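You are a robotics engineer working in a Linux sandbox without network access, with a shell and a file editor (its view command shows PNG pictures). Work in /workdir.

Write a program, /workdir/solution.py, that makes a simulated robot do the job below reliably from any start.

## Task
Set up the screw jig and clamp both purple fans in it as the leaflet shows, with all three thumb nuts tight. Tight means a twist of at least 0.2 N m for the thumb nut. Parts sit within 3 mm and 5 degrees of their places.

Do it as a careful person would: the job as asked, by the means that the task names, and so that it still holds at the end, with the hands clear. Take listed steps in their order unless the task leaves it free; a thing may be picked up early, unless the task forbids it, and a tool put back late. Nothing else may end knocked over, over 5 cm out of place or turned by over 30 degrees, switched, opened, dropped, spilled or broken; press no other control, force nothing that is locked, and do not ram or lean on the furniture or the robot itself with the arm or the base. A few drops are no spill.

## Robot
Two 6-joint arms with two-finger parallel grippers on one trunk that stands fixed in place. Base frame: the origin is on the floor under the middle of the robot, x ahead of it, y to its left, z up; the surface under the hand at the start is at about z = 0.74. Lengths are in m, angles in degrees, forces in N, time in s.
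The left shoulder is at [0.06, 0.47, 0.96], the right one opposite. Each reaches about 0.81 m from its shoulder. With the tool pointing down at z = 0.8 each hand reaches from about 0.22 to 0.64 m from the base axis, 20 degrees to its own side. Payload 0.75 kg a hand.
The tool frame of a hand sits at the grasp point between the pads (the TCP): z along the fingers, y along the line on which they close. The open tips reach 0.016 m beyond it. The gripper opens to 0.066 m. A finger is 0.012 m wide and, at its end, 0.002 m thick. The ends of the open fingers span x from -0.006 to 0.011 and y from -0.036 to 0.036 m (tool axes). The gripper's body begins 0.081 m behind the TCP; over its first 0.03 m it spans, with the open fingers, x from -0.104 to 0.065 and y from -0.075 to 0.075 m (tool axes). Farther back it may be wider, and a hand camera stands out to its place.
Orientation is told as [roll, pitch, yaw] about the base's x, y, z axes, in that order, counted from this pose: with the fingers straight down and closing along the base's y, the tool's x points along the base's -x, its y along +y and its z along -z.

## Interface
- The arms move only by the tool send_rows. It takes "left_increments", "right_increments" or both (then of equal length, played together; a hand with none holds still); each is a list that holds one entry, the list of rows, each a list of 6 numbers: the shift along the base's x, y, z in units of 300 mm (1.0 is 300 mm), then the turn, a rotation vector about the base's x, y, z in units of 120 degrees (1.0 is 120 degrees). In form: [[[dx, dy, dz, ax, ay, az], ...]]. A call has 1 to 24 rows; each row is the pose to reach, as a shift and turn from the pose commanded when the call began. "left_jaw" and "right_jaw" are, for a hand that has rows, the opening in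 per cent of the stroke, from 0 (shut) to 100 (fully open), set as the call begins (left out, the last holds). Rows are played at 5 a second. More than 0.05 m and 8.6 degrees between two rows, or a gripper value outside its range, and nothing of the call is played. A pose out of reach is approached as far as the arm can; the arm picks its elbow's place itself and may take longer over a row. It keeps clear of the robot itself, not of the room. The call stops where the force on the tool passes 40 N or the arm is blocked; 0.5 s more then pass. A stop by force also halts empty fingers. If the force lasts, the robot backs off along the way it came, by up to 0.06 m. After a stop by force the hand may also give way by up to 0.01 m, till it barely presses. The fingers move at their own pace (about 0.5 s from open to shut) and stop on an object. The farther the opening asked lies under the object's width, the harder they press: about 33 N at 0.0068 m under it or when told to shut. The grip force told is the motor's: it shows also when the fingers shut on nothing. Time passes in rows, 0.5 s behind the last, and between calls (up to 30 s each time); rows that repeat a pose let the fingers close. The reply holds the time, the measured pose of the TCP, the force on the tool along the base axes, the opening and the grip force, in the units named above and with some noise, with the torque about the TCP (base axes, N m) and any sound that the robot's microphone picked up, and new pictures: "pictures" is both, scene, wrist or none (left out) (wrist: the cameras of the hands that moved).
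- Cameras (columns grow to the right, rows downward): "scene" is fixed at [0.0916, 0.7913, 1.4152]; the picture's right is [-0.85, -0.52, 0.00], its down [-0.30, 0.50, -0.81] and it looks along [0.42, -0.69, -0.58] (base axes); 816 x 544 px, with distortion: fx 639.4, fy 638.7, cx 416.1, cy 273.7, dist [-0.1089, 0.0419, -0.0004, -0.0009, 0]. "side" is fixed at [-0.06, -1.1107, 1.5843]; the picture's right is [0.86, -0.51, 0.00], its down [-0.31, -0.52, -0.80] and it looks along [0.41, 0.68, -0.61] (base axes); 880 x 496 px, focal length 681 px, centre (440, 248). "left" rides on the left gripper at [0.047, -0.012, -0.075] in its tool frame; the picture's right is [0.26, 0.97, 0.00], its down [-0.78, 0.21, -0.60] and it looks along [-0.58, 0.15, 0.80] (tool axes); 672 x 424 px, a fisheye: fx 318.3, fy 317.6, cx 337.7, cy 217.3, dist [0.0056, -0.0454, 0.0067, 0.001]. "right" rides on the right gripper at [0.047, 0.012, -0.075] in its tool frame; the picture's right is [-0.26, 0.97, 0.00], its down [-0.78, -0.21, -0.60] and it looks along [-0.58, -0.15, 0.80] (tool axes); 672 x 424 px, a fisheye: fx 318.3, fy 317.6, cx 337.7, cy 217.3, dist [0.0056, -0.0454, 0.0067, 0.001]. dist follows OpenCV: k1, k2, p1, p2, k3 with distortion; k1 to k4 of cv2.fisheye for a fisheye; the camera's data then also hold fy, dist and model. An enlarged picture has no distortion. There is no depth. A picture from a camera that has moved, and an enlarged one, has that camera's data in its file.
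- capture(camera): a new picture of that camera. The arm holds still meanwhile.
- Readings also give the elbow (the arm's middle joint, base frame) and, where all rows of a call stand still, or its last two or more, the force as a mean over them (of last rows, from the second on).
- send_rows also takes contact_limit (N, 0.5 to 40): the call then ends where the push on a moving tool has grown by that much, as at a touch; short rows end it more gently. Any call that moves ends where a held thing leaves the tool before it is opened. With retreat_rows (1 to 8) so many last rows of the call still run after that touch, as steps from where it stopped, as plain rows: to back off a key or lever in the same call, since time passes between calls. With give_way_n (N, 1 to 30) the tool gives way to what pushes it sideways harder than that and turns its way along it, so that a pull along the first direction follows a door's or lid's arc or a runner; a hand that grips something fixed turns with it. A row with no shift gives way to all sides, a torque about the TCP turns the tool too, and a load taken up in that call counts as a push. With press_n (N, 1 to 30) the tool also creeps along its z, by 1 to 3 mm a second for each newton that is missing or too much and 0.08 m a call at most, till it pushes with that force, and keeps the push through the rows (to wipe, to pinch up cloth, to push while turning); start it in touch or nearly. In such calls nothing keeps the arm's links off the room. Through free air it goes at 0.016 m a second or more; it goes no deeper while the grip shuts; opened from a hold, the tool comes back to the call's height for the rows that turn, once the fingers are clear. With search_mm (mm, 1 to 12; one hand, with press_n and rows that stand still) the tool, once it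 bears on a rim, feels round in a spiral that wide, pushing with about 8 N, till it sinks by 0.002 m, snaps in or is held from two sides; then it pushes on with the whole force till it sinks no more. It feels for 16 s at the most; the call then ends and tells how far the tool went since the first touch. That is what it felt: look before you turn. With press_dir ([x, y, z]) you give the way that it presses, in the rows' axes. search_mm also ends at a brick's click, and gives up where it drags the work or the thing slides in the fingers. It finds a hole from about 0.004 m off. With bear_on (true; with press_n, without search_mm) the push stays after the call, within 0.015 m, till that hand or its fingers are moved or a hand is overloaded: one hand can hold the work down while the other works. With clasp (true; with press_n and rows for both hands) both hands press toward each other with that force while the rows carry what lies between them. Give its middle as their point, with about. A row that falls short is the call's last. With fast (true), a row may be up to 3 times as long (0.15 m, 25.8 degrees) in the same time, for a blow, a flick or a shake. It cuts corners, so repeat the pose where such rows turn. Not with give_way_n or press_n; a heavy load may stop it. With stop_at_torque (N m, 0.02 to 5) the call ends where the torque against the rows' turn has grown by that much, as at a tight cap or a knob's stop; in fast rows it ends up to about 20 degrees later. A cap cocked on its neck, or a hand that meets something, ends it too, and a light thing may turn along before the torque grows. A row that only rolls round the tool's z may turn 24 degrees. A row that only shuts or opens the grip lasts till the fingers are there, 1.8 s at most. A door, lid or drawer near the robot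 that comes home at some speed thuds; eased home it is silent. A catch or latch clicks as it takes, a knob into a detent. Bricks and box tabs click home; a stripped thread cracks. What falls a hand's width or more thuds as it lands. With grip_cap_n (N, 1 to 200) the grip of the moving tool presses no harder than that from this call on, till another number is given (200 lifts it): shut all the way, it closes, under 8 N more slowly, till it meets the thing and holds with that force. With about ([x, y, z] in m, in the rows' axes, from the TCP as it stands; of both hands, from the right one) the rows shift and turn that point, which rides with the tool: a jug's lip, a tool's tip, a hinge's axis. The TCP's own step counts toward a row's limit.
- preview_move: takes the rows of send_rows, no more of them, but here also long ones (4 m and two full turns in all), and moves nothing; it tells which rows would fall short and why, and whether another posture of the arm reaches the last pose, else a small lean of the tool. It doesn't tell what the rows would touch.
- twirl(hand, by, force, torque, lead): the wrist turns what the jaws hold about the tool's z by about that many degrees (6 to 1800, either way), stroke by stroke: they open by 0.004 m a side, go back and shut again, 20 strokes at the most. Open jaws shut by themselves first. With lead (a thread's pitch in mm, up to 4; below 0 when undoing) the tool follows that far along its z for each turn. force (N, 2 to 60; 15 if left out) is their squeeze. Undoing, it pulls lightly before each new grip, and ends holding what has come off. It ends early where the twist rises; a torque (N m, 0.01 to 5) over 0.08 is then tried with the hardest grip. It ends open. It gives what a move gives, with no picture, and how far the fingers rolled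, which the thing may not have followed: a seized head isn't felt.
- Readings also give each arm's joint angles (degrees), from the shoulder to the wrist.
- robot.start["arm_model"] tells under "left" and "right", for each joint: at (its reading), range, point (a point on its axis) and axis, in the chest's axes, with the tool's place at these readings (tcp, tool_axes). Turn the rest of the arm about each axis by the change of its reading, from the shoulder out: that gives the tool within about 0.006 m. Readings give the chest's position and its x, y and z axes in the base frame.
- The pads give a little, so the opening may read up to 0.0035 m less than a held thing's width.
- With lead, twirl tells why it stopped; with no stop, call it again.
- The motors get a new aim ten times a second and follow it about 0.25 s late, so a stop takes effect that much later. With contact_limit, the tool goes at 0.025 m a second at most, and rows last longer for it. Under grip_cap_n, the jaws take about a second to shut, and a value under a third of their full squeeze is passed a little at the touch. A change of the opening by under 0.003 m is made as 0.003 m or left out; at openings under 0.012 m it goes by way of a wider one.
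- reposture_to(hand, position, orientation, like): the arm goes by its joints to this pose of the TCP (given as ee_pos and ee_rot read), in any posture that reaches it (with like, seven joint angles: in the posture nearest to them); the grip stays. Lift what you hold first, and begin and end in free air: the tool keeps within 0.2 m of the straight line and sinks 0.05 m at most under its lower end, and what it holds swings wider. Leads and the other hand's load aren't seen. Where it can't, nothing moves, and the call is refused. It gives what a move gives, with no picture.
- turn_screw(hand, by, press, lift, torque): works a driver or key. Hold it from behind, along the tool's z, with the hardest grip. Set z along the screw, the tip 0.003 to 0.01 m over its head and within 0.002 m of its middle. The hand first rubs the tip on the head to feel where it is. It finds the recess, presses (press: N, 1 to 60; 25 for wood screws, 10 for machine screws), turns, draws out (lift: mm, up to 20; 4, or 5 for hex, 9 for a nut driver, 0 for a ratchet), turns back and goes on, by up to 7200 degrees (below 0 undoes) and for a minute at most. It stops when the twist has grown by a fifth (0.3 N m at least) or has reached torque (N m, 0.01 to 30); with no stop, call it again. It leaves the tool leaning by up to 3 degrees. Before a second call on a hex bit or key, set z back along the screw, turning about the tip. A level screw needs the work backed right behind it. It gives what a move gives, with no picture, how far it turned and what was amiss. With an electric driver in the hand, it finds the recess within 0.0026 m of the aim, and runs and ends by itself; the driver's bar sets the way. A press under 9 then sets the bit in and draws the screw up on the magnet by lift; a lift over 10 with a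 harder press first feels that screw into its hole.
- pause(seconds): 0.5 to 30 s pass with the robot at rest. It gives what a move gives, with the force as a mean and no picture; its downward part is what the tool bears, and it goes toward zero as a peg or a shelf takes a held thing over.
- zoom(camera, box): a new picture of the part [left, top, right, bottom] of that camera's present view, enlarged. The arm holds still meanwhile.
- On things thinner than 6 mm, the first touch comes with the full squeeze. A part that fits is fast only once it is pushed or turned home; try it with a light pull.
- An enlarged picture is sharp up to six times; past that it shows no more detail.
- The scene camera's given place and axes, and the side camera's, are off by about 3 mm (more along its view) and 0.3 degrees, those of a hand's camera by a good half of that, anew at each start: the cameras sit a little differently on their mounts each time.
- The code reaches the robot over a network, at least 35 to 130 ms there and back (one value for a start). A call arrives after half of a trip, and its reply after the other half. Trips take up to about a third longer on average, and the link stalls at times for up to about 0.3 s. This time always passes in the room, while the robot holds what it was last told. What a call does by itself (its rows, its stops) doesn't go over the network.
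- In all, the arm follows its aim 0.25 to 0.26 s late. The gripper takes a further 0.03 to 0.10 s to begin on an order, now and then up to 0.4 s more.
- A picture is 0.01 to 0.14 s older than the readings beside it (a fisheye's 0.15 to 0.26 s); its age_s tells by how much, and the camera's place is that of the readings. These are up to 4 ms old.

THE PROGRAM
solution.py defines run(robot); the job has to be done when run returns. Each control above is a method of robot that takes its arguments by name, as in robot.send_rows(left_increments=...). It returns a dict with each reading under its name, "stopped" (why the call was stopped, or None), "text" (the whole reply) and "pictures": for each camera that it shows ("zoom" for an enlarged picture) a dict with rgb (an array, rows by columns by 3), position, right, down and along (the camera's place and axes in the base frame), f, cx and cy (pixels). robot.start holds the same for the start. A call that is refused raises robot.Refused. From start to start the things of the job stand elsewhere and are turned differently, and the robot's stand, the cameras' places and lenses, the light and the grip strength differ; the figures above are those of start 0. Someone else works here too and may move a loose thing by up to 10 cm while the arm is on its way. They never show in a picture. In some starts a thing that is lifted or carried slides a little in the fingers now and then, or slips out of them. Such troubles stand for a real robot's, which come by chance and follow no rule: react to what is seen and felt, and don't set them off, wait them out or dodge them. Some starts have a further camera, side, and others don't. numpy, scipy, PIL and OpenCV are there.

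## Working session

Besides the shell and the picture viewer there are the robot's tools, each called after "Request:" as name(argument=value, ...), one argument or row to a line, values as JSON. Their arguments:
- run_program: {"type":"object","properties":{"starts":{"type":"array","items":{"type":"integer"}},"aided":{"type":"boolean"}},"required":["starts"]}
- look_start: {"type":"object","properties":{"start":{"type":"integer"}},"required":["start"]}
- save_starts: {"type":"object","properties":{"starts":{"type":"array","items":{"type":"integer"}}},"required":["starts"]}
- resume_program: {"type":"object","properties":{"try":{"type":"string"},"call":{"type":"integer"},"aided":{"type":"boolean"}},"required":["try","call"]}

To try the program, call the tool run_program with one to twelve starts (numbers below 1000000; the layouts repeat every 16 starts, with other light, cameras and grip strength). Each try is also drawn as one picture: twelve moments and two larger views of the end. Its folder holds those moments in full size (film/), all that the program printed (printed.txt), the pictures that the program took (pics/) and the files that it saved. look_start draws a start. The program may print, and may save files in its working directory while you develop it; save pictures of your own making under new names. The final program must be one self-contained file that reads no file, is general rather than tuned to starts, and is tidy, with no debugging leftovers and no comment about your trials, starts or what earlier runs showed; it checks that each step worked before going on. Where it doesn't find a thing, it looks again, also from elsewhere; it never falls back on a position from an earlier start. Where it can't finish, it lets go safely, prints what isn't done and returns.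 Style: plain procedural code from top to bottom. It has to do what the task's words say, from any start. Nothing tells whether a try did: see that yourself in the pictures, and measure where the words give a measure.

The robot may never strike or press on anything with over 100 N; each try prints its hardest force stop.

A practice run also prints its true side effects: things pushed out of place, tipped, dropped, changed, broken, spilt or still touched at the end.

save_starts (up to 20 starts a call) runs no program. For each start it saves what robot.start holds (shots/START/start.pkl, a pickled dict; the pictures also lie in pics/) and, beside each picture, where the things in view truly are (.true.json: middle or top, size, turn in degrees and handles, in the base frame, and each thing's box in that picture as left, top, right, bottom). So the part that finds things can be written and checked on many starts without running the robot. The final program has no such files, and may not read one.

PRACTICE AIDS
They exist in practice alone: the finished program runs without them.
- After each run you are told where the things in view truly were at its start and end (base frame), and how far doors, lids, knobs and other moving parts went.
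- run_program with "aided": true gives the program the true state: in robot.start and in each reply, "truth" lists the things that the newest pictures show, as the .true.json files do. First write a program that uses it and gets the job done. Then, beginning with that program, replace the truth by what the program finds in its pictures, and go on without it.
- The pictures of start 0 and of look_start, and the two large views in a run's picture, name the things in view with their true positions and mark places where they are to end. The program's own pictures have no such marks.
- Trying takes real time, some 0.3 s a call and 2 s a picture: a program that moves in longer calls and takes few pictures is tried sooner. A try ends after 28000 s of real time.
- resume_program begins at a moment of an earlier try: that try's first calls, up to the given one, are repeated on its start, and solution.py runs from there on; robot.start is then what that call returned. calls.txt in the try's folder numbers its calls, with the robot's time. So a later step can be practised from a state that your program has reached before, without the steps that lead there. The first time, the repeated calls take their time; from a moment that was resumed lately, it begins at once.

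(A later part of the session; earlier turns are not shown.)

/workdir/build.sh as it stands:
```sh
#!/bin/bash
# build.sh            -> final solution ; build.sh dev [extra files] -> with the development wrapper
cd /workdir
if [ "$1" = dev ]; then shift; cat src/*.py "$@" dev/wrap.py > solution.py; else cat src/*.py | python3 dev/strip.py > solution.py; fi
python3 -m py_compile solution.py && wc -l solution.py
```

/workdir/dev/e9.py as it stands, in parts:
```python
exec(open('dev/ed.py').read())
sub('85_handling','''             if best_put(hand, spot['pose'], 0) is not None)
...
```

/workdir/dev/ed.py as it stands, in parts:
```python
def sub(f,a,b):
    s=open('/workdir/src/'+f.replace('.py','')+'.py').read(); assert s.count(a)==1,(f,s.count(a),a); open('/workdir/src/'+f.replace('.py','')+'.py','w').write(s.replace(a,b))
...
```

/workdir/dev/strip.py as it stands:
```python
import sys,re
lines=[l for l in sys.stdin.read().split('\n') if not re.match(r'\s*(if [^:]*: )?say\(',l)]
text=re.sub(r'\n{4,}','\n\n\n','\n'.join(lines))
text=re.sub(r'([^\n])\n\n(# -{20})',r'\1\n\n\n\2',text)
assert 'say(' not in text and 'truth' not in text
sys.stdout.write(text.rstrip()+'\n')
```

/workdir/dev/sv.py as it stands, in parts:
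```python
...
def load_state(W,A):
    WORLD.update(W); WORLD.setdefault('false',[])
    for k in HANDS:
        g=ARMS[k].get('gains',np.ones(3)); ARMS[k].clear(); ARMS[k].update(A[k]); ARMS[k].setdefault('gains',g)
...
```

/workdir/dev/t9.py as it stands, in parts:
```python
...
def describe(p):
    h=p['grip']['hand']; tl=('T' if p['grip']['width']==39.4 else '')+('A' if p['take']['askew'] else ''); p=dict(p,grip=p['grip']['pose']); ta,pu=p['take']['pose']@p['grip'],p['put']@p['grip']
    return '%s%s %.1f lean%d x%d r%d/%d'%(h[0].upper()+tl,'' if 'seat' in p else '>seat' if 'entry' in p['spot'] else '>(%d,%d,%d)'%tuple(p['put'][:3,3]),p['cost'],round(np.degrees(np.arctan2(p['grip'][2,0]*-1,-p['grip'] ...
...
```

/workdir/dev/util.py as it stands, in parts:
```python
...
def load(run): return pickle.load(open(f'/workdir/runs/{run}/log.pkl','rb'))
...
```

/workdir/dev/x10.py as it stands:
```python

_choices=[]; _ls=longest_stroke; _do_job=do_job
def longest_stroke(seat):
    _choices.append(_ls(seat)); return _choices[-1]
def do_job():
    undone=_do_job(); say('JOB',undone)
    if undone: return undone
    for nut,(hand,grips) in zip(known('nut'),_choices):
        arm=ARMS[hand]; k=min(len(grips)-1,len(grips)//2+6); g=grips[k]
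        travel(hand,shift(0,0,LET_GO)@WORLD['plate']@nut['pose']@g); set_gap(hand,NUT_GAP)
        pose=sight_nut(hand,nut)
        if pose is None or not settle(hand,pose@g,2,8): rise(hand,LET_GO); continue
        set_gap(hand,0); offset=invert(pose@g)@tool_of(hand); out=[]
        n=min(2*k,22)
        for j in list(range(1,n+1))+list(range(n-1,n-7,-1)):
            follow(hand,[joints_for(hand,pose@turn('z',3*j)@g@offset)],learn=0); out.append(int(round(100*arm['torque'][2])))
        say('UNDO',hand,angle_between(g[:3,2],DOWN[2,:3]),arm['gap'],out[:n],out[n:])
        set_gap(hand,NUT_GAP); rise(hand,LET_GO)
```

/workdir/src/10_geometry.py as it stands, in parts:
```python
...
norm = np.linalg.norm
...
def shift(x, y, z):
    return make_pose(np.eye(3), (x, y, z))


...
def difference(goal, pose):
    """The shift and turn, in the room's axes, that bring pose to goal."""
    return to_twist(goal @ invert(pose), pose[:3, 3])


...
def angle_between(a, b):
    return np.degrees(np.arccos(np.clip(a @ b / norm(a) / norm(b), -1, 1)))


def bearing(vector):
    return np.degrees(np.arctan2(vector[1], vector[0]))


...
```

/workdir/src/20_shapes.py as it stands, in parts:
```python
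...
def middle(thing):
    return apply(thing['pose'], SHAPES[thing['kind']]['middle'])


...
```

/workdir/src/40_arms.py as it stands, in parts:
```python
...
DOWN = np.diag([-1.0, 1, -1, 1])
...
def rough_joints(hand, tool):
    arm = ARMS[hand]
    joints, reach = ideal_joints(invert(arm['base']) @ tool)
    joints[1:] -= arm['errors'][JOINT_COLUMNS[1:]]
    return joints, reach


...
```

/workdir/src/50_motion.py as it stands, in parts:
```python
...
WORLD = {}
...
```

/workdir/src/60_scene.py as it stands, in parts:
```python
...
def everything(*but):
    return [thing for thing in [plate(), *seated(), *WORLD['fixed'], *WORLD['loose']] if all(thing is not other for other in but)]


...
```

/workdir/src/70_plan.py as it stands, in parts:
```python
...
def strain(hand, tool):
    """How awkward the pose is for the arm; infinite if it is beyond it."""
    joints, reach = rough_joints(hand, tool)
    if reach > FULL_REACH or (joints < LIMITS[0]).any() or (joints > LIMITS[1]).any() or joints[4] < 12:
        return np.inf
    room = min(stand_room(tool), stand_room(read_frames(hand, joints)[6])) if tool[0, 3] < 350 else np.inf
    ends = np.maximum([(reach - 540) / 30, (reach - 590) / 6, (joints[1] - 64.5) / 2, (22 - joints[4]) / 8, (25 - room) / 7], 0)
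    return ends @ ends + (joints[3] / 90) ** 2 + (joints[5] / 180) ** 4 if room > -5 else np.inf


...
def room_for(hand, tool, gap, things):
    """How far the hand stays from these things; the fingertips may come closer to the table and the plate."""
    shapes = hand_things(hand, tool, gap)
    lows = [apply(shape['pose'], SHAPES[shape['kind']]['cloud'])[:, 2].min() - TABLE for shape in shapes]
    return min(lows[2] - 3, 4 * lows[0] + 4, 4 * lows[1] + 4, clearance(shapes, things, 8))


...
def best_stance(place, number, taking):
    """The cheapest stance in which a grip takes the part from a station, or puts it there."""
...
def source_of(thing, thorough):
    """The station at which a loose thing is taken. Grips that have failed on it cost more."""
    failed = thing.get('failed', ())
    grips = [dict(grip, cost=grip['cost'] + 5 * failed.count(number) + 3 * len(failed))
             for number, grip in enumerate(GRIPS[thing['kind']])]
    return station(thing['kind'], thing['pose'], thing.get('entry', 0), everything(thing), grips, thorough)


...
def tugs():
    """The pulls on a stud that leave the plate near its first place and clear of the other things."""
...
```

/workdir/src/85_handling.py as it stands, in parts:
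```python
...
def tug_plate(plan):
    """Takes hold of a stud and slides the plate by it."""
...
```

```bash
cd /workdir && cat src/90_nuts.py src/95_run.py src/80_survey.py src/82_tracking.py
```

```text
# ---------------------------------------------------------------- tightening the nuts
# The hand turns a nut in strokes about the stud. Where the arm cannot reach it from straight
# above, the tool leans and swings round the stud.

THREAD, PITCH, NOTCH, NUT_GAP = 7.5, 1.25, 6, 40


def tight_reading(grip):
    """The twist that a tight nut shows. The joints' friction is in it, and more so where the tool leans."""
    return 0.28 + 0.001 * angle_between(grip[:3, 2], DOWN[2, :3])


def longest_stroke(seat):
    """The hand and its grips, a notch apart, along the longest clockwise stroke round the nut at this place."""
    best, best_score, others = None, -np.inf, all_but(seat)
    for hand, lean in itertools.product(HANDS, (0, 30, 35, 40, 45, 50, 55)):
        grips = [turn('z', -yaw) @ grip_at(0, 4.5, 0, lean) for yaw in range(0, 360, NOTCH)]
        costs = [strain(hand, seat @ grip) for grip in grips]
        good = [cost < 2.6 and room_for(hand, shift(0, 0, -THREAD) @ seat @ grip, NUT_GAP, others) > 3 for cost, grip in zip(costs, grips)]
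        for first in np.flatnonzero(good):
            run = list(itertools.takewhile(good.__getitem__, np.arange(first, first + 41) % len(grips)))
            score = len(run) - lean / 8 - np.mean([costs[i] for i in run])
            if len(run) > 4 and score > best_score:
                best, best_score = (hand, [grips[i] for i in run]), score
    return best


def sight_nut(hand, nut):
    """Measures how far down its stud the nut has come. Returns its pose, or None if the picture does not show it."""
    view = look(hand)
    locked = lock_on_plate(view)
    part = moved([nut], WORLD['plate'])[0]
    result = best_fit(placed(view), [part], all_but(part['pose']), doubt_about(part, part['pose'], (0.8, 0.8, 1.5, 0.3, 0.3, 0)), 0.7)
    change = to_twist(result['motion'], middle(part))[:3]
    say('  nut', result['share'], result['count'], change, nut['pose'][2, 3] + change[2], truth('nut'))
    if not locked or result['share'] < 0.5:
        return None
    nut['pose'] = shift(0, 0, change[2]) @ nut['pose']
    return shift(*change) @ part['pose']


def stroke_nut(hand, pose, grips, notches):
    """Grips the nut and turns it, so many notches at a time, till it resists hard or long. Returns the greatest twist, or None."""
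    arm, tight, twist, done, resisting = ARMS[hand], tight_reading(grips[0]), None, 0, 0
    if not settle(hand, pose @ grips[0], 2, 8):
        return None
    set_gap(hand, 0)
    offset = invert(pose @ grips[0]) @ tool_of(hand)
    while done < len(grips) - 1 and resisting < 3 and abs(arm['gap'] - WIDTHS['nut']) < (2.4 if done else 3.5):
        path = [joints_for(hand, pose @ grip @ offset) for grip in grips[done + 1:done + 1 + notches]]
        done += len(path)
        free = follow(hand, path, learn=0, **({'stop_at_torque': 0.32} if notches > 3 else {}))
        twist = max(twist or 0, arm['torque'][2]) if free else tight
        resisting += 3 if twist > tight + 0.15 or not free else twist >= tight
        say('  stroke', done, arm['gap'], arm['torque'] * 100, arm['force'], difference(pose @ grips[done] @ offset, tool_of(hand)))
    WORLD['drift'] += 0.4
    set_gap(hand, NUT_GAP)
    done = np.argmin([norm(difference(pose @ grip, tool_of(hand))[3:]) for grip in grips])
    follow(hand, [joints_for(hand, pose @ grip) for grip in grips[done::-1]])
    return twist


def tighten(nut):
    """Runs a nut down its stud and turns it on till it has resisted in three strokes. Tells whether it did."""
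    bottom, choice, firm = nut['pose'][2, 3] - THREAD, longest_stroke(WORLD['plate'] @ nut['pose']), 0
    resisted = False
    for _ in range(6 if choice else 0):
        hand, grips = choice
        say('  arc', hand, len(grips), angle_between(grips[0][:3, 2], DOWN[2, :3]))
        travel(hand, shift(0, 0, LET_GO) @ WORLD['plate'] @ nut['pose'] @ grips[0])
        set_gap(hand, NUT_GAP)
        for _ in range(14 + 500 // len(grips)):
            pose = sight_nut(hand, nut)
            left = nut['pose'][2, 3] - bottom
            if pose is None:
                break
            if resisted:
                twist = stroke_nut(hand, pose, grips[max(len(grips) // 2 - 5, 0):][:10], 3)
            elif left < 1.2:
                twist = stroke_nut(hand, pose, grips, 3)
            else:
                twist = stroke_nut(hand, pose, grips[:int((left - 0.7) / PITCH * 360 / NOTCH)], len(grips))
            if twist is None:
                break
            firm = firm + 1 if twist >= tight_reading(grips[0]) and left < 2.5 else max(firm - 1, 0)
            resisted = firm or resisted and left < 0.6
            if firm == 3:
                break
        rise(hand, LET_GO)
        if firm == 3:
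            return True
        WORLD['drift'] += 3
        say('NOTE nut again')
        look_at(WORLD['plate'][:3, 3])
    return False

# ---------------------------------------------------------------- the job

def carry_out(plan, kind_entry):
    """Makes one planned move and notes where the part then is."""
    thing, hand = plan['thing'], plan['grip']['hand']
    lift = 22 + kind_entry * (thing['height'] != TABLE)
    if not (pick(plan, lift) and place(hand, plan['put'], plan['entry'])):
        recover(hand)
    elif 'seat' in plan:
        note_seat(hand, thing['kind'], plan['seat'])
    else:
        note_spot(hand, plan['spot'], thing.get('moves', 0) + 1)
    if WORLD['drift'] >= LOST_PLATE:
        look_at(WORLD['plate'][:3, 3])


def fill_seats(kind, entry, seats):
    """One step of the leaflet. Tells whether all its parts are in place."""
    idle = 0
    for _ in range(5 * len(seats) + 10):
        empty = [seat for seat in seats if not any((thing['seat'] == seat).all() for thing in WORLD['seated'] if thing['kind'] == kind)]
        if not empty:
            return True
        say('MARK', kind)
        if not seek(kind, len(seats) - len(empty) + 1) or idle > 2:
            break
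        plan = plan_move(kind, entry, empty)
        if plan and 'pull' in plan:
            say('NOTE tug', plan['pull'], plan['grip']['hand'], plan['take']['pose'][:3, 3])
            tug_plate(plan)
        elif plan:
            say('  plan', plan['grip']['hand'], plan['cost'], 'seat' in plan, to_twist(plan['grip']['pose'] @ DOWN), plan['take']['pose'][:3, 3], plan['put'][:3, 3], plan['take']['askew'])
            carry_out(plan, entry)
        else:
            say('NOTE no plan')
            look_again(kind, idle)
            idle += 1
    return False


def look_again(kind, side):
    """When no move is found, the parts of a kind are looked for anew."""
    for thing in [thing for thing in WORLD['loose'] if thing['kind'] == kind and 'entry' not in thing]:
        view = look_at(middle(thing), side)
        if view:
            forget(thing)
            lose(kind, middle(thing))
            refresh(view)


def do_job():
    """Returns what is not done, or None."""
    if not survey():
        return 'the jig plate was not found, so nothing was set up'
    for number, (kind, entry, seats) in enumerate(STEPS):
        if not fill_seats(kind, entry, seats):
            return 'not all in place: ' + ', '.join(step[0] for step in STEPS[number:]) + '; no nut is tight'
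    slack = 0
    for nut in known('nut'):
        say('MARK', 'tighten')
        slack += not tighten(nut)
    return f'{slack} of the thumb nuts could not be tightened' if slack else None


def run(robot):
    wake_up(robot)
    try:
        undone = do_job()
    except robot.Refused as refusal:
        undone = f'the job stopped at a refused call ({refusal})'
    for hand in HANDS:
        recover(hand)
        park(hand)
    print('Not done: ' + undone if undone else 'Done: both fans are clamped in the jig and all three thumb nuts are tight.')

# ---------------------------------------------------------------- the survey

SURVEY = [(300, 120, -20), (300, 310, -20), (300, 500, -20), (360, 500, 0), (360, 310, 0), (350, 120, 0),
          (450, 120, 10), (450, 310, 15), (450, 500, 15)]


def views_from(hand, stands):
    views = []
    for x, y, lean in stands:
        follow(hand, [joints_for(hand, pointing((x, y * SIDE[hand], 1020), 0, lean))])
        views.append(look(hand))
    return views


def calibrate(hand):
    """Looks at the plate from three sides."""
    done = []
    for tool in vantages(hand, WORLD['plate'][:3, 3], 250):
        if all(norm(difference(tool, other)[3:]) > 50 for other in done) and travel(hand, tool):
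            done.append(tool)
            view = look(hand)
            lock_on_plate(view)
            yield view
        if len(done) == 3:
            return


def survey():
    """Finds the plate, the leaflet, the loose things and the table. Tells whether the plate was found."""
    home = {hand: [joints_for(hand, parking_place(hand))] for hand in HANDS}
    views = []
    follow('right', home['right'])
    for hand in HANDS:
        own = views_from(hand, SURVEY)
        found = spot_plate(own)
        if not found:
            own += views_from(hand, [(400, 200, -10), (380, 20, 0), (450, 40, 25), (380, 300, 25)])
            found = spot_plate(own)
        if not found:
            return False
        ARMS[hand]['parked'] = follow(hand, home[hand])
        if hand == HANDS[0]:
            WORLD['plate'] = level(found[1], PLATE_TOP)
        learn_from_plate(*found)
        for view in by_plate_in_view([placed(view) for view in own], WORLD['plate']):
            if view['joints'] is not found[0]['joints']:
                lock_on_plate(view)
        balance_white(hand, [placed(view) for view in own])
        views += own
    WORLD['fixed'] = [spot_leaflet([placed(view) for view in views])]
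    for hand in HANDS[::-1]:
        views += calibrate(hand)
    views = [placed(view) for view in views]
    WORLD['fixed'] = [spot_leaflet(views)]
    notice(views)
    WORLD.update({'table': map_table(views), 'first place': WORLD['plate']})
    return True

# ---------------------------------------------------------------- keeping track of things

def is_loose(thing):
    return any(other is thing for other in WORLD['loose'])


def lose(kind, place):
    WORLD['lost'].append((kind, np.r_[place[:2], ground_height(place)]))


def refresh(view):
    """Follows the things that have shifted a little, forgets those that are gone, and adds the new ones."""
    view = placed(view)
    for thing in list(WORLD['loose']):
        if norm(middle(thing) - view['pose'][:3, 3]) < 340 and 'entry' not in thing:
            others = everything(thing) + held_things(view['owner'], view['tool'])
            match, shown = overlap(view, thing, others)
            if shown > 0.5 and match < 0.6:
                seen = refit(view, thing, (4, 4, 1.5, 0.3, 0.3, 4), others)
                say('  refit', thing['kind'], middle(thing), middle(seen['thing']), seen['score'], seen['shown'])
                if seen['score'] > 0.85:
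                    thing.update(seen['thing'])
                elif seen['shown'] > 0.5 and seen['share'] < 0.8:
                    forget(thing)
                    lose(thing['kind'], middle(thing))
    notice([view])


def look_at(point, side=0):
    """Looks at a point from over the table, from one of several sides. Returns the view, if there is one."""
    sides = []
    for hand in sorted(HANDS, key=lambda hand: -SIDE[hand] * point[1]):
        for tool in vantages(hand, point, 260) if len(sides) <= side and not ARMS[hand]['held'] else ():
            if all(norm(difference(tool, other)[3:]) > 50 for _, other in sides):
                sides.append((hand, tool))
            if len(sides) > side:
                break
    if not sides or not travel(*sides[-1]):
        return None
    set_gap(sides[-1][0], STROKE)
    view = look(sides[-1][0])
    found = not lock_on_plate(view, 250) and spot_plate([view])
    if found:
        WORLD.update(plate=level(found[1], PLATE_TOP), drift=2)
        lock_on_plate(view)
    return placed(view)


def seek(kind, count, everywhere=True):
    """Looks about till this many parts of a kind are known: where one was lost, then all over the table."""
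    lost = [place for other, place in WORLD['lost'][::-1] if other == kind][:2]
    side = np.sign(sum(thing['pose'][1, 3] for thing in known(kind) if is_loose(thing)) or 1)
    grid = [np.array([x, y * sign, TABLE]) for sign in (side, -side) for y in (300, 500, 120) for x in (380, 620)]
    looks = [(place, side) for side in range(3) for place in lost]
    if everywhere:
        looks += [(place, side) for side in range(2) for place in grid + [WORLD['plate'][:3, 3]]]
    for place, side in looks:
        if len(known(kind)) >= count:
            break
        say('  seeking', kind, place, side)
        view = look_at(place, side)
        if view:
            refresh(view)
    return len(known(kind)) >= count
```

```bash
cd /workdir && cat dev/t14.py; cat dev/t15.py; ls runs | tail -30; df -h /workdir | tail -1
```

```text
# sensitivity of the planner: the whole scene shifted
exec(open('/workdir/dev/sv.py').read())
src=open('/workdir/dev/t9.py').read(); exec(src[src.index('def describe'):src.rindex('if __name__')])
say=lambda *a:None
def trial(run,kind,d,verbose=False):
    marks=[l.split()[0][1:] for l in open(f'runs/{run}/log.txt') if l.strip().endswith('MARK '+kind)]
    W,A,n,c=pickle.load(open(f'runs/{run}/snap_{int(marks[0]):04d}.pkl','rb')); WORLD.clear(); load_state(W,A); WORLD['lost']=[]
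    m=shift(*d,0); WORLD['plate']=m@WORLD['plate']
    for t in WORLD['loose']+WORLD['fixed']: t['pose']=m@t['pose']
    if kind=='tighten':
        arcs=[longest_stroke(WORLD['plate']@n['pose']) for n in known('nut')]
        if verbose or not all(a and len(a[1])>9 for a in arcs): print(run,d,'arcs',[(c[0],len(c[1])) if c else None for c in arcs],flush=True)
        return
    _,entry,seats=[q for q in STEPS if q[0]==kind][0]; seats=list(seats); out=[]; t=time.time(); top=0
    for _ in range(2*len(seats)+5):
        if not seats or not any(t['kind']==kind for t in WORLD['loose']): break
        p=plan_move(kind,entry,seats)
        if not p: out.append('NONE'); break
        out.append(describe(p)); top=max(top,p['cost']); forget(p['thing'])
        if 'seat' in p: WORLD['seated'].append(thing_at(kind,p['seat'])); seats=[q for q in seats if q is not p['seat']]
        else: WORLD['loose'].append(dict(p['spot'],moves=p['thing'].get('moves',0)+1))
    else: out.append('LOOP')
    if verbose or out[-1:] in(['NONE'],['LOOP']) or top>32: print(run,kind,d,' | '.join(out),'(%.0f s)'%(time.time()-t),flush=True)
if __name__=='__main__':
    shifts=eval(sys.argv[1]); kinds=sys.argv[2].split(',') if sys.argv[2]!='all' else [s[0] for s in STEPS]+['tighten']
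    for run in sys.argv[3:]:
        for d in shifts:
            for kind in kinds: trial(run,kind,d,sys.argv[2]!='all')
# dry run of the planner on made-up layouts
exec(open('/workdir/dev/sv.py').read())
src=open('/workdir/dev/t9.py').read(); exec(src[src.index('def describe'):src.rindex('if __name__')])
say=lambda *a:None
RUNS=['030_start%d'%k for k in range(47,59)]+['029_start%d'%k for k in range(43,47)]
def made_up(seed):
    rng=np.random.default_rng(seed); run=RUNS[seed%16]
    W,A,n,c=pickle.load(open(sorted(glob.glob(f'runs/{run}/snap_*'))[0],'rb')); WORLD.clear(); load_state(W,A); WORLD['lost']=[]
    true=1000*np.array(pickle.load(open(f'runs/{run}/rec.pkl','rb'))[2]['truth'][0]['centre'][:2])
    d=np.round((np.clip(true+rng.uniform(-1,1,2)*(30,50),(400,-100),(565,150))-true)/CELL).astype(int); m=shift(*d*CELL,0)
    WORLD['table']=ndimage.shift(WORLD['table'],d[::-1],order=0)
    yaw=rng.uniform(-180,180) if rng.random()<0.7 else bearing(WORLD['plate'][:3,0])
    WORLD['plate']=shift(*(m@WORLD['plate'])[:3,3])@turn('z',yaw); WORLD['first place']=WORLD['plate']
    for t in WORLD['fixed']: t['pose']=m@t['pose']
    loose,WORLD['loose']=WORLD['loose'],[]
    for t in sorted(loose,key=lambda t:-SHAPES[t['kind']]['radius']):
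        for k in range(400):
            p=(m@ground_of(t))[:3,3]+np.r_[rng.normal(0,10+k,2),0]
            new=loose_thing(t['kind'],RESTS[t['kind']][0],shift(*p)@turn('z',bearing(t['pose'][:3,0])+rng.uniform(-1,1)*(15 if t['kind']=='fan' else 180 if k<100 else 20)))
            far=min(norm(p[:2]-(60,470*s)) for s in (1,-1))
            if 195<p[0] and far<720 and lookup(ndimage.binary_closing(WORLD['table'],iterations=8) if k%50==0 else WORLD['table'],(p[:2]-WORKPLACE[0])/CELL) and clearance([new],everything(),16)>=16: WORLD['loose'].append(new); break
    return true+d*CELL,yaw
def dry(verbose=False):
    bad=[]
    for kind,entry,seats in STEPS:
        seats=list(seats); out=[]
        for _ in range(len(seats)*2+4):
            if not seats or not any(t['kind']==kind for t in WORLD['loose']): break
            p=plan_move(kind,entry,seats)
            if not p: out.append('NONE'); break
            if 'pull' in p: out.append('TUG%s'%np.round(p['pull'][:2])); WORLD['plate']=p['plate']; continue
            out.append(describe(p)); forget(p['thing'])
            if 'seat' in p: WORLD['seated'].append(thing_at(kind,p['seat'])); seats=[q for q in seats if q is not p['seat']]
            else: WORLD['loose'].append(dict(p['spot'],moves=p['thing'].get('moves',0)+1))
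        else: out.append('LOOP')
        if verbose: print(' ',kind,' | '.join(out))
        bad+=[kind+':'+o for o in out if o.startswith('TUG')]
        if out[-1:] in (['NONE'],['LOOP']):
            th=[t for t in WORLD['loose'] if t['kind']==kind]
            seatok=[bool(best_grips(station(kind,WORLD['plate']@s,entry,everything(*th[:len(th)==1]),GRIPS[kind],True),1,False)) for s in seats]
            takeok=[bool(best_grips(source_of(t,True),1,True)) for t in th]
            bad.append('%s %s seat%s take%s%s'%(kind,out[-1],np.int_(seatok),np.int_(takeok),[middle(t)[:2].round().astype(int).tolist() for t,o in zip(th,takeok) if not o] or ''))
            forget(*th)
        for s in seats: WORLD['seated'].append(thing_at(kind,s))
    arcs=[longest_stroke(WORLD['plate']@n['pose']) for n in WORLD['seated'] if n['kind']=='nut']
    if not all(a and len(a[1])>7 for a in arcs): bad.append('arcs %s'%[len(a[1]) if a else 0 for a in arcs])
    return bad
if __name__=='__main__':
    for seed in eval(sys.argv[1]):
        t=time.time(); at,yaw=made_up(seed); bad=dry(len(sys.argv)>2)
        print(seed,at,'%.0f'%yaw,'; '.join(bad) or 'ok','(%.0f s)'%(time.time()-t),flush=True)
025_start32
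025_start33
025_start34
026_start10
027_start33
028_start27
029_start35
029_start36
029_start37
029_start38
029_start39
029_start40
029_start41
029_start42
029_start43
029_start44
029_start45
029_start46
030_start47
030_start48
030_start49
030_start50
030_start51
030_start52
030_start53
030_start54
030_start55
030_start56
030_start57
030_start58
/dev/vda        252G   11G   71G  14% /
```

```bash
cd /workdir && cat src/40_arms.py src/50_motion.py
```

```text
# ---------------------------------------------------------------- the arms and their errors
# An arm's errors are a twist for each of its seven frames, a local twist of the tool, and the
# flex of each joint under the hand's weight. A Kalman filter learns them from the plate.

HANDS = ('left', 'right')
SIDE = {'left': 1, 'right': -1}
ARMS = {hand: {} for hand in HANDS}
JOINT_AXES = 'zyyxyx'
JOINT_COLUMNS = [6 * i + 3 + 'xyz'.index(axis) for i, axis in enumerate(JOINT_AXES)]
LIMITS = np.array([(-170, 170), (-95, 69), (-72, 85), (-168, 168), (-100, 120), (-168, 168)]).T
STOPS = LIMITS + np.outer((-1, 1), (4, 0.8, 2, 8, 3, 8))
FLANGE = shift(200, 0, 0) @ turn('y', 90)
LINKS = [np.eye(4), shift(59.55, 0, 300), shift(300, 0, 0), np.eye(4), np.eye(4), FLANGE]
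UPPER_ARM, FOREARM, ELBOW_SET = np.hypot(59.55, 300), 300, np.degrees(np.arctan2(59.55, 300))
DOWN = np.diag([-1.0, 1, -1, 1])
LOCAL, FLEX = slice(42, 48), slice(48, 54)
LOCAL_DOUBT = np.array([0.4, 0.4, 0.4, 0.08, 0.08, 0.08])


def shoulder_of(hand):
    return shift(60, 470 * SIDE[hand], 960)


def chain(base, links, joints):
    frames = [base]
    for axis, link, angle in zip(JOINT_AXES, links, joints):
        frames.append(frames[-1] @ turn(axis, angle) @ link)
    return frames


def joint_rates(frames, point):
    return frame_rates(frames, point)[:, JOINT_COLUMNS]


def read_frames(hand, joints):
    """The arm as its motors tell it."""
    return chain(shoulder_of(hand), LINKS, joints)


def joint_loads(hand, joints):
    frames = read_frames(hand, joints)
    return -joint_rates(frames, apply(frames[6], (0, 0, -100)))[2] / 5


def true_frames(hand, joints):
    arm = ARMS[hand]
    return chain(arm['base'], arm['links'], joints + arm['errors'][FLEX] * joint_loads(hand, joints))


def set_errors(hand, errors):
    twists = [from_twist(twist) for twist in errors[:48].reshape(8, 6)]
    links = [link @ twist for link, twist in zip(LINKS, twists[1:])]
    links[5] = links[5] @ twists[7]
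    ARMS[hand].update(errors=errors, base=shoulder_of(hand) @ twists[0], links=links)


def forget_errors(hand):
    doubts = np.r_[20, 20, 4, 0.3, 0.3, 0, np.tile([1, 1, 1, 0.15, 0.15, 0.15], 5), 1.5, 1.5, 1.5, 0.3, 0.3, 0.3,
                   LOCAL_DOUBT, 0, 0.5, 0.5, 0.5, 0.5, 0]
    doubts[JOINT_COLUMNS] = 2.5
    ARMS[hand]['doubt'] = np.diag(doubts ** 2)
    set_errors(hand, np.zeros(54))


def error_rates(hand, joints, point):
    frames = true_frames(hand, joints)
    rates = frame_rates(frames + frames[6:], point)
    return np.c_[rates, rates[:, JOINT_COLUMNS] * joint_loads(hand, joints)]


def tool_doubt(hand, joints, point):
    rates = error_rates(hand, joints, point)
    return rates @ ARMS[hand]['doubt'] @ rates.T


def fade_local_error(hand, travel):
    """What was learnt at one posture counts for less after the joints have travelled."""
    arm, keep = ARMS[hand], np.ones(54)
    keep[LOCAL] = np.exp(-travel / 30)
    arm['doubt'] = arm['doubt'] * np.outer(keep, keep)
    arm['doubt'][LOCAL, LOCAL] += np.diag((1 - keep[LOCAL] ** 2) * LOCAL_DOUBT ** 2)
    set_errors(hand, arm['errors'] * keep)


def learn_errors(hand, joints, tool, point, covariance):
    """Takes in a measured pose of the tool; the covariance is that of its twist about the point."""
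    arm = ARMS[hand]
    before, doubt = arm['errors'], arm['doubt']
    for _ in range(4):
        rates = error_rates(hand, joints, point)
        miss = to_twist(tool @ invert(true_frames(hand, joints)[6]), point)
        gain = doubt @ rates.T @ np.linalg.inv(rates @ doubt @ rates.T + covariance)
        set_errors(hand, before + gain @ (miss + rates @ (arm['errors'] - before)))
    doubt = doubt - gain @ rates @ doubt
    arm['doubt'] = (doubt + doubt.T) / 2


def ideal_joints(tool):
    """The joints of an arm without errors for a pose counted from its shoulder, and the wrist's distance."""
    wrist = tool[:3, 3] - 200 * tool[:3, 2]
    reach = norm(wrist)
    bend = np.arccos(np.clip((reach ** 2 - UPPER_ARM ** 2 - FOREARM ** 2) / (2 * UPPER_ARM * FOREARM), -1, 1))
    lean = np.arctan2(norm(wrist[:2]), wrist[2]) - np.arctan2(FOREARM * np.sin(bend), UPPER_ARM + FOREARM * np.cos(bend))
    joints = [bearing(wrist), np.degrees(lean) - ELBOW_SET, np.degrees(bend) + ELBOW_SET - 90]
    rest = (turn('z', joints[0]) @ turn('y', joints[1] + joints[2]))[:3, :3].T @ tool[:3, :3] @ FLANGE[:3, :3].T
    wrist_joints = np.arctan2([rest[1, 0], norm(rest[0, 1:]), rest[0, 1]], [-rest[2, 0], rest[0, 0], rest[0, 2]])
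    return np.r_[joints, np.degrees(wrist_joints)], reach


def rough_joints(hand, tool):
    arm = ARMS[hand]
    joints, reach = ideal_joints(invert(arm['base']) @ tool)
    joints[1:] -= arm['errors'][JOINT_COLUMNS[1:]]
    return joints, reach


def joints_for(hand, tool):
    """The readings at which the tool truly has this pose."""
    joints = np.clip(rough_joints(hand, tool)[0], *STOPS)
    for _ in range(3):
        frames = true_frames(hand, joints)
        rates = joint_rates(frames, frames[6][:3, 3])
        change = np.linalg.solve(rates.T @ rates + 0.002 * np.eye(6), rates.T @ difference(tool, frames[6]))
        joints = np.clip(joints + change, *STOPS)
    return joints


def read_pose(hand, reply):
    axes = Rotation.from_euler('xyz', reply[hand + '_ee_rot'], degrees=True).as_matrix()
    return make_pose(axes, np.multiply(reply[hand + '_ee_pos'], 1000)) @ DOWN


def read_joints(hand, reply):
    """The joint angles, refined by the readings of the tool and the elbow."""
    told, side = reply[hand + '_joint angles'], -SIDE[hand]
    joints = np.array([side * told[0], told[1], told[3] - 90, side * told[4], told[5], side * told[6]])
    frames = read_frames(hand, joints)
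    elbow = frames[2][:3, 3]
    rates = np.vstack([joint_rates(frames, frames[6][:3, 3]), joint_rates(frames, elbow)[:3] * [1, 1, 0, 0, 0, 0], np.eye(6)])
    misses = np.r_[difference(read_pose(hand, reply), frames[6]), np.multiply(reply[hand + '_elbow'], 1000) - elbow, np.zeros(6)]
    weights = 1 / np.repeat([0.1, 0.04, 0.1, 0.04, 0.04], 3)
    return joints + np.linalg.lstsq(rates * weights[:, None], misses * weights, rcond=None)[0]

# ---------------------------------------------------------------- moving
# A joint trails its aim by a lag that depends on the way it last moved. The aims allow for
# these lags, and for a trim that takes up whatever error the readings still show.

WORLD = {}
STROKE = 66
ROW_UNITS = np.repeat([300, 120], 3)
LAGS_ON, LAGS_BACK = (-0.12, 0.21, 0, -0.08, -0.05, -0.12), (0.12, 1.4, 0.6, 0.08, 0.25, 0.14)
TURN_BACK = np.array([0.08, 0.3, 0.15, 0.1, 0.1, 0.1])
SIDEWAYS = np.array([1, 1, 0, 0, 0, 1])


def take_readings(reply):
    for hand, arm in ARMS.items():
        if hand + '_joint angles' in reply:
            joints = read_joints(hand, reply)
            fade_local_error(hand, norm(joints - arm.get('joints', joints)))
            arm.update(joints=joints, gap=1000 * reply[hand + '_grip_width'], torque=np.array(reply[hand + '_wrist_torque']))


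def command(control, **arguments):
    reply = getattr(WORLD['robot'], control)(**arguments)
    take_readings(reply)
    return reply


def tool_of(hand):
    return true_frames(hand, ARMS[hand]['joints'])[6]


def aim_for(hand, joints, way):
    lags = np.where(way > 0, LAGS_ON, LAGS_BACK)
    lags[1] *= joint_loads(hand, joints)[1]
    pose = read_frames(hand, joints - lags)[6]
    return from_twist(ARMS[hand]['trim'], pose[:3, 3]) @ pose


def within_reach(hand, aim):
    """The aim, drawn in at the same height if the elbow or the shoulder cannot go that far."""
    inward = (shoulder_of(hand)[:3, 3] - apply(aim, (0, 0, -200))) * (1, 1, 0)
    for _ in range(200):
        joints = ideal_joints(invert(shoulder_of(hand)) @ aim)[0]
        if joints[1] <= STOPS[1, 1] and joints[2] >= STOPS[0, 2]:
            break
        aim = shift(*0.2 * inward / norm(inward)) @ aim
    return aim


def poses_between(first, last, length, angle=8):
    twist = difference(last, first)
    count = int(max(norm(twist[:3]) / length, norm(twist[3:]) / angle)) + 1
    return [from_twist(twist * (i + 1) / count, first[:3, 3]) @ first for i in range(count)]


def play(hand, aims, **options):
    """Sends aims as rows. Tells whether all of them were played."""
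    arm = ARMS[hand]
    steps = [arm['aim']]
    for aim in aims:
        steps += poses_between(steps[-1], within_reach(hand, aim), 46, 8.4)
    for first in range(1, len(steps), 20):
        rows = [(difference(aim, arm['aim']) / ROW_UNITS).tolist() for aim in steps[first:first + 20]]
        reply = command('send_rows', **{hand + '_increments': [rows]}, **options)
        if reply['stopped']:
            arm.update(aim=read_frames(hand, arm['joints'])[6], trim=np.zeros(6))
            return False
        if 'out of reach' in reply['text']:
            arm['aim'] = aim_for(hand, arm['joints'], arm['way'])
            return False
        arm['aim'] = steps[first:first + 20][-1]
    return True


def joint_steps(hand, first, last, pace):
    """Even steps of the joints in which the tool goes about pace millimetres or 7 degrees at most."""
    poses = [read_frames(hand, joints)[6] for joints in np.linspace(first, last, 5)]
    twists = np.array([difference(b, a) for a, b in zip(poses, poses[1:])])
    count = int(4 * max(norm(twists[:, :3], axis=1).max() / pace, norm(twists[:, 3:], axis=1).max() / 7)) + 1
    return list(np.linspace(first, last, count + 1)[1:])


def follow(hand, path, pace=40, learn=1, **options):
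    """Moves through a list of joint readings. learn tells which parts of the miss at the end go into the trim."""
    arm = ARMS[hand]
    aims, last, furthest = [], arm['joints'], arm['joints']
    for goal in path:
        for step in joint_steps(hand, last, goal, pace):
            arm['way'] = np.where((step - furthest) * arm['way'] < -TURN_BACK, -arm['way'], arm['way'])
            furthest = np.where((step - furthest) * arm['way'] > 0, step, furthest)
            aims.append(aim_for(hand, step, arm['way']))
        last = goal
    if not play(hand, aims + aims[-1:], **options):
        return False
    if arm['way'][1] > 0:
        reached = arm['joints'] + np.eye(6)[1] * (last[1] - furthest[1])
        miss = difference(read_frames(hand, last)[6], read_frames(hand, reached)[6])
        arm['trim'] = arm['trim'] + np.clip(miss * np.repeat([0.75, 0.5], 3) * learn, -8, 8)
    return True


def line_to(hand, goal, start=None):
    """Joints along the straight way to a pose of the tool."""
    return [joints_for(hand, pose) for pose in poses_between(tool_of(hand) if start is None else start, goal, 15, 6)]


def set_gap(hand, gap, **options):
    play(hand, [ARMS[hand]['aim']], **{hand + '_jaw': 100 * min(gap, STROKE) / STROKE}, **options)


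# ---------------------------------------------------------------- looking

def placed(view):
    """The view without its colour cast, and with its camera and fingers where the arm's present errors put them."""
    arm, tool = ARMS[view['owner']], true_frames(view['owner'], view['joints'])[6]
    return dict(view, rgb=cv2.transform(view['raw'], np.diag(arm['gains'])), tool=tool, pose=tool @ arm['mount'],
                hand=hand_things(view['owner'], tool, view['gap'])[:2])


def view_of(hand, picture):
    return placed(dict(picture, raw=picture['rgb'], owner=hand, joints=ARMS[hand]['joints'], gap=ARMS[hand]['gap']))


def look(hand):
    return view_of(hand, command('capture', camera=hand)['pictures'][hand])


def find_mount(hand, picture):
    """Corrects the camera's place on the hand by where it sees the fingers."""
    arm = ARMS[hand]
    given = make_pose(np.array([picture['right'], picture['down'], picture['along']]).T, np.multiply(picture['position'], 1000))
    mount = from_twist(to_twist(invert(read_frames(hand, arm['joints'])[6]) @ given))
    fingers = hand_things(hand, np.eye(4), arm['gap'])[:2]
    best = best_fit(dict(picture, pose=mount, hand=[]), fingers, [], doubt_about(fingers[0], mount, (2, 2, 2, 0.03, 0.03, 0.03)))
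    arm['mount'] = invert(best['motion']) @ mount
    return best['share'] > 0.5


def wake_up(robot):
    WORLD.update(robot=robot, plate=shift(0, 0, 0), drift=0, seated=[], loose=[], fixed=[], lost=[], false=[])
    for hand in HANDS:
        ARMS[hand].clear()
        forget_errors(hand)
    take_readings(robot.start)
    for hand, arm in ARMS.items():
        arm.update(trim=np.zeros(6), way=np.ones(6), gains=np.ones(3), held=None, parked=False)
        arm['aim'] = aim_for(hand, arm['joints'], arm['way'])
        find_mount(hand, robot.start['pictures'][hand])
```

```bash
cd /workdir && python3 - <<'E'
s=open('dev/t14.py').read()
s=s.replace("WORLD['plate']=m@WORLD['plate']\n","WORLD['plate']=m@WORLD['plate']; WORLD['first place']=WORLD['plate']\n")
s=s.replace("        out.append(describe(p)); top","        if 'pull' in p: out.append('TUG%s'%np.round(p['pull'][:2])); WORLD['plate']=p['plate']; continue\n        out.append(describe(p)); top")
open('dev/t14.py','w').write(s)
E
(time python3 dev/t14.py "[(0,0),(8,0),(14,0),(22,0)]" "clamp bar" 030_start51) 2>&1 | cut -c1-420 &
(time python3 dev/t14.py "[(0,0),(6,0),(14,0)]" "fan" 030_start52; time python3 dev/t14.py "[(0,0),(8,0),(14,0)]" "pin" 030_start56 ) 2>&1 | cut -c1-520; wait
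```

```text
030_start51 clamp bar (0, 0) R 21.6 lean55 x-56 r463/587 (0 s)
030_start51 clamp bar (8, 0) R 29.8 lean55 x-68 r459/591 (0 s)
030_start51 clamp bar (14, 0) R>(520,-260,740) 4.8 lean20 x-40 r584/393 | TUG[-34.   0.] | R 7.6 lean45 x-20 r343/582 (11 s)
030_start51 clamp bar (22, 0) R>(490,-260,740) 6.4 lean40 x0 r571/348 | TUG[-42.   0.] | R 7.6 lean40 x-20 r329/587 (11 s)

real	0m23.390s
user	0m22.490s
sys	0m0.525s
030_start52 fan (0, 0) L>(340,109,742) 22.1 lean0 x-64 r519/515 | RT 18.8 lean20 x-70 r480/596 | L 6.2 lean10 x-64 r573/593 (5 s)
030_start52 fan (6, 0) L 4.0 lean20 x-64 r587/574 | L>(607,287,742) 0.1 lean0 x-64 r550/492 | TUG[-26.  22.] | LT 12.5 lean20 x-69 r553/584 (38 s)
030_start52 fan (14, 0) L 5.9 lean20 x-80 r580/590 | L>(602,175,742) 0.1 lean10 x-64 r523/496 | TUG[-34.   0.] | L>(477,272,742) 19.7 lean0 x-64 r532/444 | LT 12.6 lean30 x-69 r523/581 (36 s)

real	1m19.518s
user	1m19.270s
sys	0m0.132s
030_start56 pin (0, 0) L 2.0 lean40 x0 r535/540 | R 1.0 lean30 x0 r539/541 | L 0.5 lean20 x0 r364/542 | L 8.0 lean50 x0 r584/523 (2 s)
030_start56 pin (8, 0) L 2.0 lean40 x0 r542/546 | R 1.1 lean30 x0 r542/547 | L 0.6 lean20 x0 r372/546 | NONE (3 s)
030_start56 pin (14, 0) L 2.1 lean40 x0 r520/550 | R 1.2 lean30 x0 r545/551 | L 0.6 lean20 x0 r377/550 | NONE (2 s)

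real	0m7.777s
user	0m7.958s
sys	0m0.124s
```

```bash
cd /workdir && cat > dev/t16.py <<'E'
exec(open('/workdir/dev/sv.py').read())
say=lambda *a:None
run='030_start56'
marks=[l.split()[0][1:] for l in open(f'runs/{run}/log.txt') if l.strip().endswith('MARK pin')]
for d in (0,8,14):
    W,A,n,c=pickle.load(open(f'runs/{run}/snap_{int(marks[-1]):04d}.pkl','rb')); WORLD.clear(); load_state(W,A); WORLD['lost']=[]
    m=shift(d,0,0); WORLD['plate']=m@WORLD['plate']
    for t in WORLD['loose']+WORLD['fixed']: t['pose']=m@t['pose']
    pin=[t for t in WORLD['loose'] if t['kind']=='pin'][0]; print(d,middle(pin), WORLD['plate'][:3,3],bearing(WORLD['plate'][:3,0]))
    print([(t['kind'],middle(t).round()) for t in everything(pin) if norm(middle(t)-middle(pin))<220])
    src=source_of(pin,True)
    for n,st in src['options'].items():
        g=src['grips'][n]; tool=st[0]['pose']@g['pose']; j,r=rough_joints(g['hand'],tool)
        print(g['hand'],round(angle_between(g['pose'][:3,2],DOWN[2,:3])),round(g['pose'][2,3]),len(st),round(st[0]['cost'],1),j.round(),round(r),round(best_stance(src,n,True)['cost'],1),round(room_for(g['hand'],tool,22,src['others']),1))
E
python3 dev/t16.py
```

```text
0 [729.13 138.9  760.  ] [486.41 -88.78 758.  ] 12.51164940970939
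[('pin', array([563.,  23., 766.])), ('fan', array([560., 137., 761.])), ('fan', array([646., 283., 761.]))]
left 50 37 8 6.2 [-27.  68. -47.  -2.  19.   6.] 583 7.4 -2.5
left 55 37 6 5.3 [-25.  68. -43. -42.  14.  50.] 576 5.5 8
left 60 36 6 5.6 [-31.  67. -39.  82.  12. -87.] 570 6.0 -20.7
left 50 44 12 4.5 [-27.  68. -47.  -2.  19.   6.] 583 5.1 -0.1
left 55 44 12 3.8 [-25.  67. -42. -41.  15.  49.] 576 4.0 8
left 60 43 10 4.2 [-23.  67. -40. -75.  16.  86.] 571 4.4 8
left 55 31 12 3.8 [ -25.   66.  -39.  -51.   13. -120.] 569 inf -9.0
left 55 36 10 3.8 [-25.  67. -41. -46.  14.  54.] 572 4.5 6.5
8 [737.13 138.9  760.  ] [494.41 -88.78 758.  ] 12.51164940970939
[('pin', array([571.,  23., 766.])), ('fan', array([568., 137., 761.])), ('fan', array([654., 283., 761.]))]
left 55 44 4 6.9 [-25.  68. -46. -24.  14.  30.] 581 inf 4.1
left 60 43 2 7.2 [-30.  68. -42.  71.  12. -75.] 575 inf -20.8
left 55 31 4 6.8 [ -24.   68.  -43.  -44.   14. -127.] 577 inf -9.0
left 55 36 8 6.6 [-25.  68. -44. -28.  12.  34.] 578 7.5 2.5
14 [743.13 138.9  760.  ] [500.41 -88.78 758.  ] 12.51164940970939
[('pin', array([577.,  23., 766.])), ('fan', array([574., 137., 761.])), ('fan', array([660., 283., 761.]))]
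```

View /workdir/runs/030_start56/film.png

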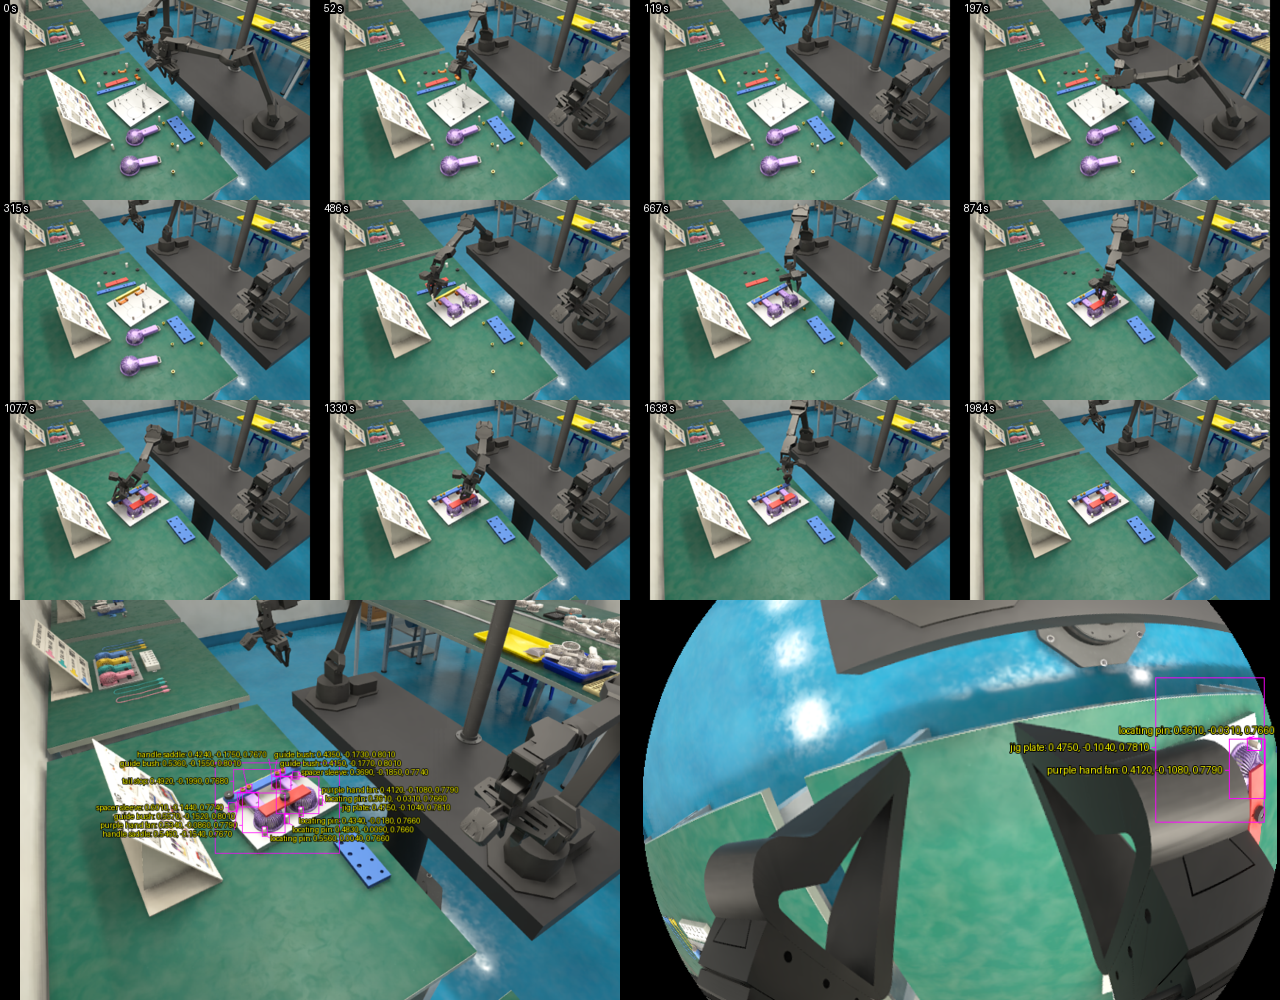

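```bash
cd /workdir && python3 - <<'E'
exec(open('dev/ed.py').read())
sub('70_plan',"or joints[4] < 12:","or joints[4] < 7:")
sub('70_plan',"""    ends = np.maximum([(reach - 540) / 30, (reach - 590) / 6, (joints[1] - 64.5) / 2, (22 - joints[4]) / 8, (25 - room) / 7], 0)""",
"""    ends = np.maximum([(reach - 540) / 30, (reach - 590) / 6, (joints[1] - 64.5) / 2, (22 - joints[4]) / 8, 12 - joints[4],
                       (25 - room) / 7], 0)""")
E
cat dev/ed.py; python3 dev/t14.py "[(0,0),(4,0),(8,0),(12,0),(16,0),(20,0)]" "pin" 030_start56 | cut -c1-300
```

```text
def sub(f,a,b):
    s=open('/workdir/src/'+f.replace('.py','')+'.py').read(); assert s.count(a)==1,(f,s.count(a),a); open('/workdir/src/'+f.replace('.py','')+'.py','w').write(s.replace(a,b))
def block(f,first,nxt,new):
    s=open('/workdir/src/'+f.replace('.py','')+'.py').read(); a=s.index(first); b=s.index(nxt,a+1) if nxt else len(s); open('/workdir/src/'+f.replace('.py','')+'.py','w').write(s[:a]+new+s[b:])
030_start56 pin (0, 0) L 2.0 lean40 x0 r535/540 | R 1.0 lean30 x0 r539/541 | L 0.5 lean20 x0 r364/542 | L 8.0 lean50 x0 r584/523 (2 s)
030_start56 pin (4, 0) L 2.0 lean40 x0 r539/543 | R 1.1 lean30 x0 r541/544 | L 0.5 lean20 x0 r368/544 | L 9.3 lean55 x0 r578/524 (2 s)
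030_start56 pin (8, 0) L 2.0 lean40 x0 r542/546 | R 1.1 lean30 x0 r542/547 | L 0.6 lean20 x0 r372/546 | L 10.2 lean55 x0 r581/527 (2 s)
030_start56 pin (12, 0) L 2.1 lean40 x0 r518/549 | R 1.2 lean30 x0 r544/550 | L 0.6 lean20 x0 r375/549 | NONE (2 s)
030_start56 pin (16, 0) L 2.2 lean40 x0 r522/552 | L 1.2 lean30 x0 r444/543 | L 0.7 lean20 x0 r369/551 | NONE (2 s)
030_start56 pin (20, 0) L 2.3 lean40 x0 r525/555 | L 1.3 lean30 x0 r448/543 | L 0.8 lean20 x0 r372/554 | NONE (2 s)
```

```bash
cd /workdir && cat > dev/x11.py <<'E'

import os as _o
_fs=fill_seats
def fill_seats(kind,entry,seats):
    k=int(_o.getcwd().split('start')[-1].split('_')[0])
    if {67:'clamp bar',68:'fan',65:'saddle',62:'nut',71:'bridge'}.get(k)==kind:
        options=list(tugs()); say('NOTE forced tug',[(t['grip']['hand'],t['pull'][:2].round(),round(t['cost'],1)) for t in options])
        if options:
            before=WORLD['plate']; tug=min(options,key=lambda t:t['cost']); tug_plate(tug)
            say('NOTE after tug',difference(WORLD['plate'],before),difference(tug['plate'],before),WORLD['drift'])
    return _fs(kind,entry,seats)
E
./build.sh dev dev/x10.py dev/x11.py && python3 dev/lint.py
```

```text
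2276 solution.py
unused ['txt', '__getattr__', 'dump', '__init__']
```

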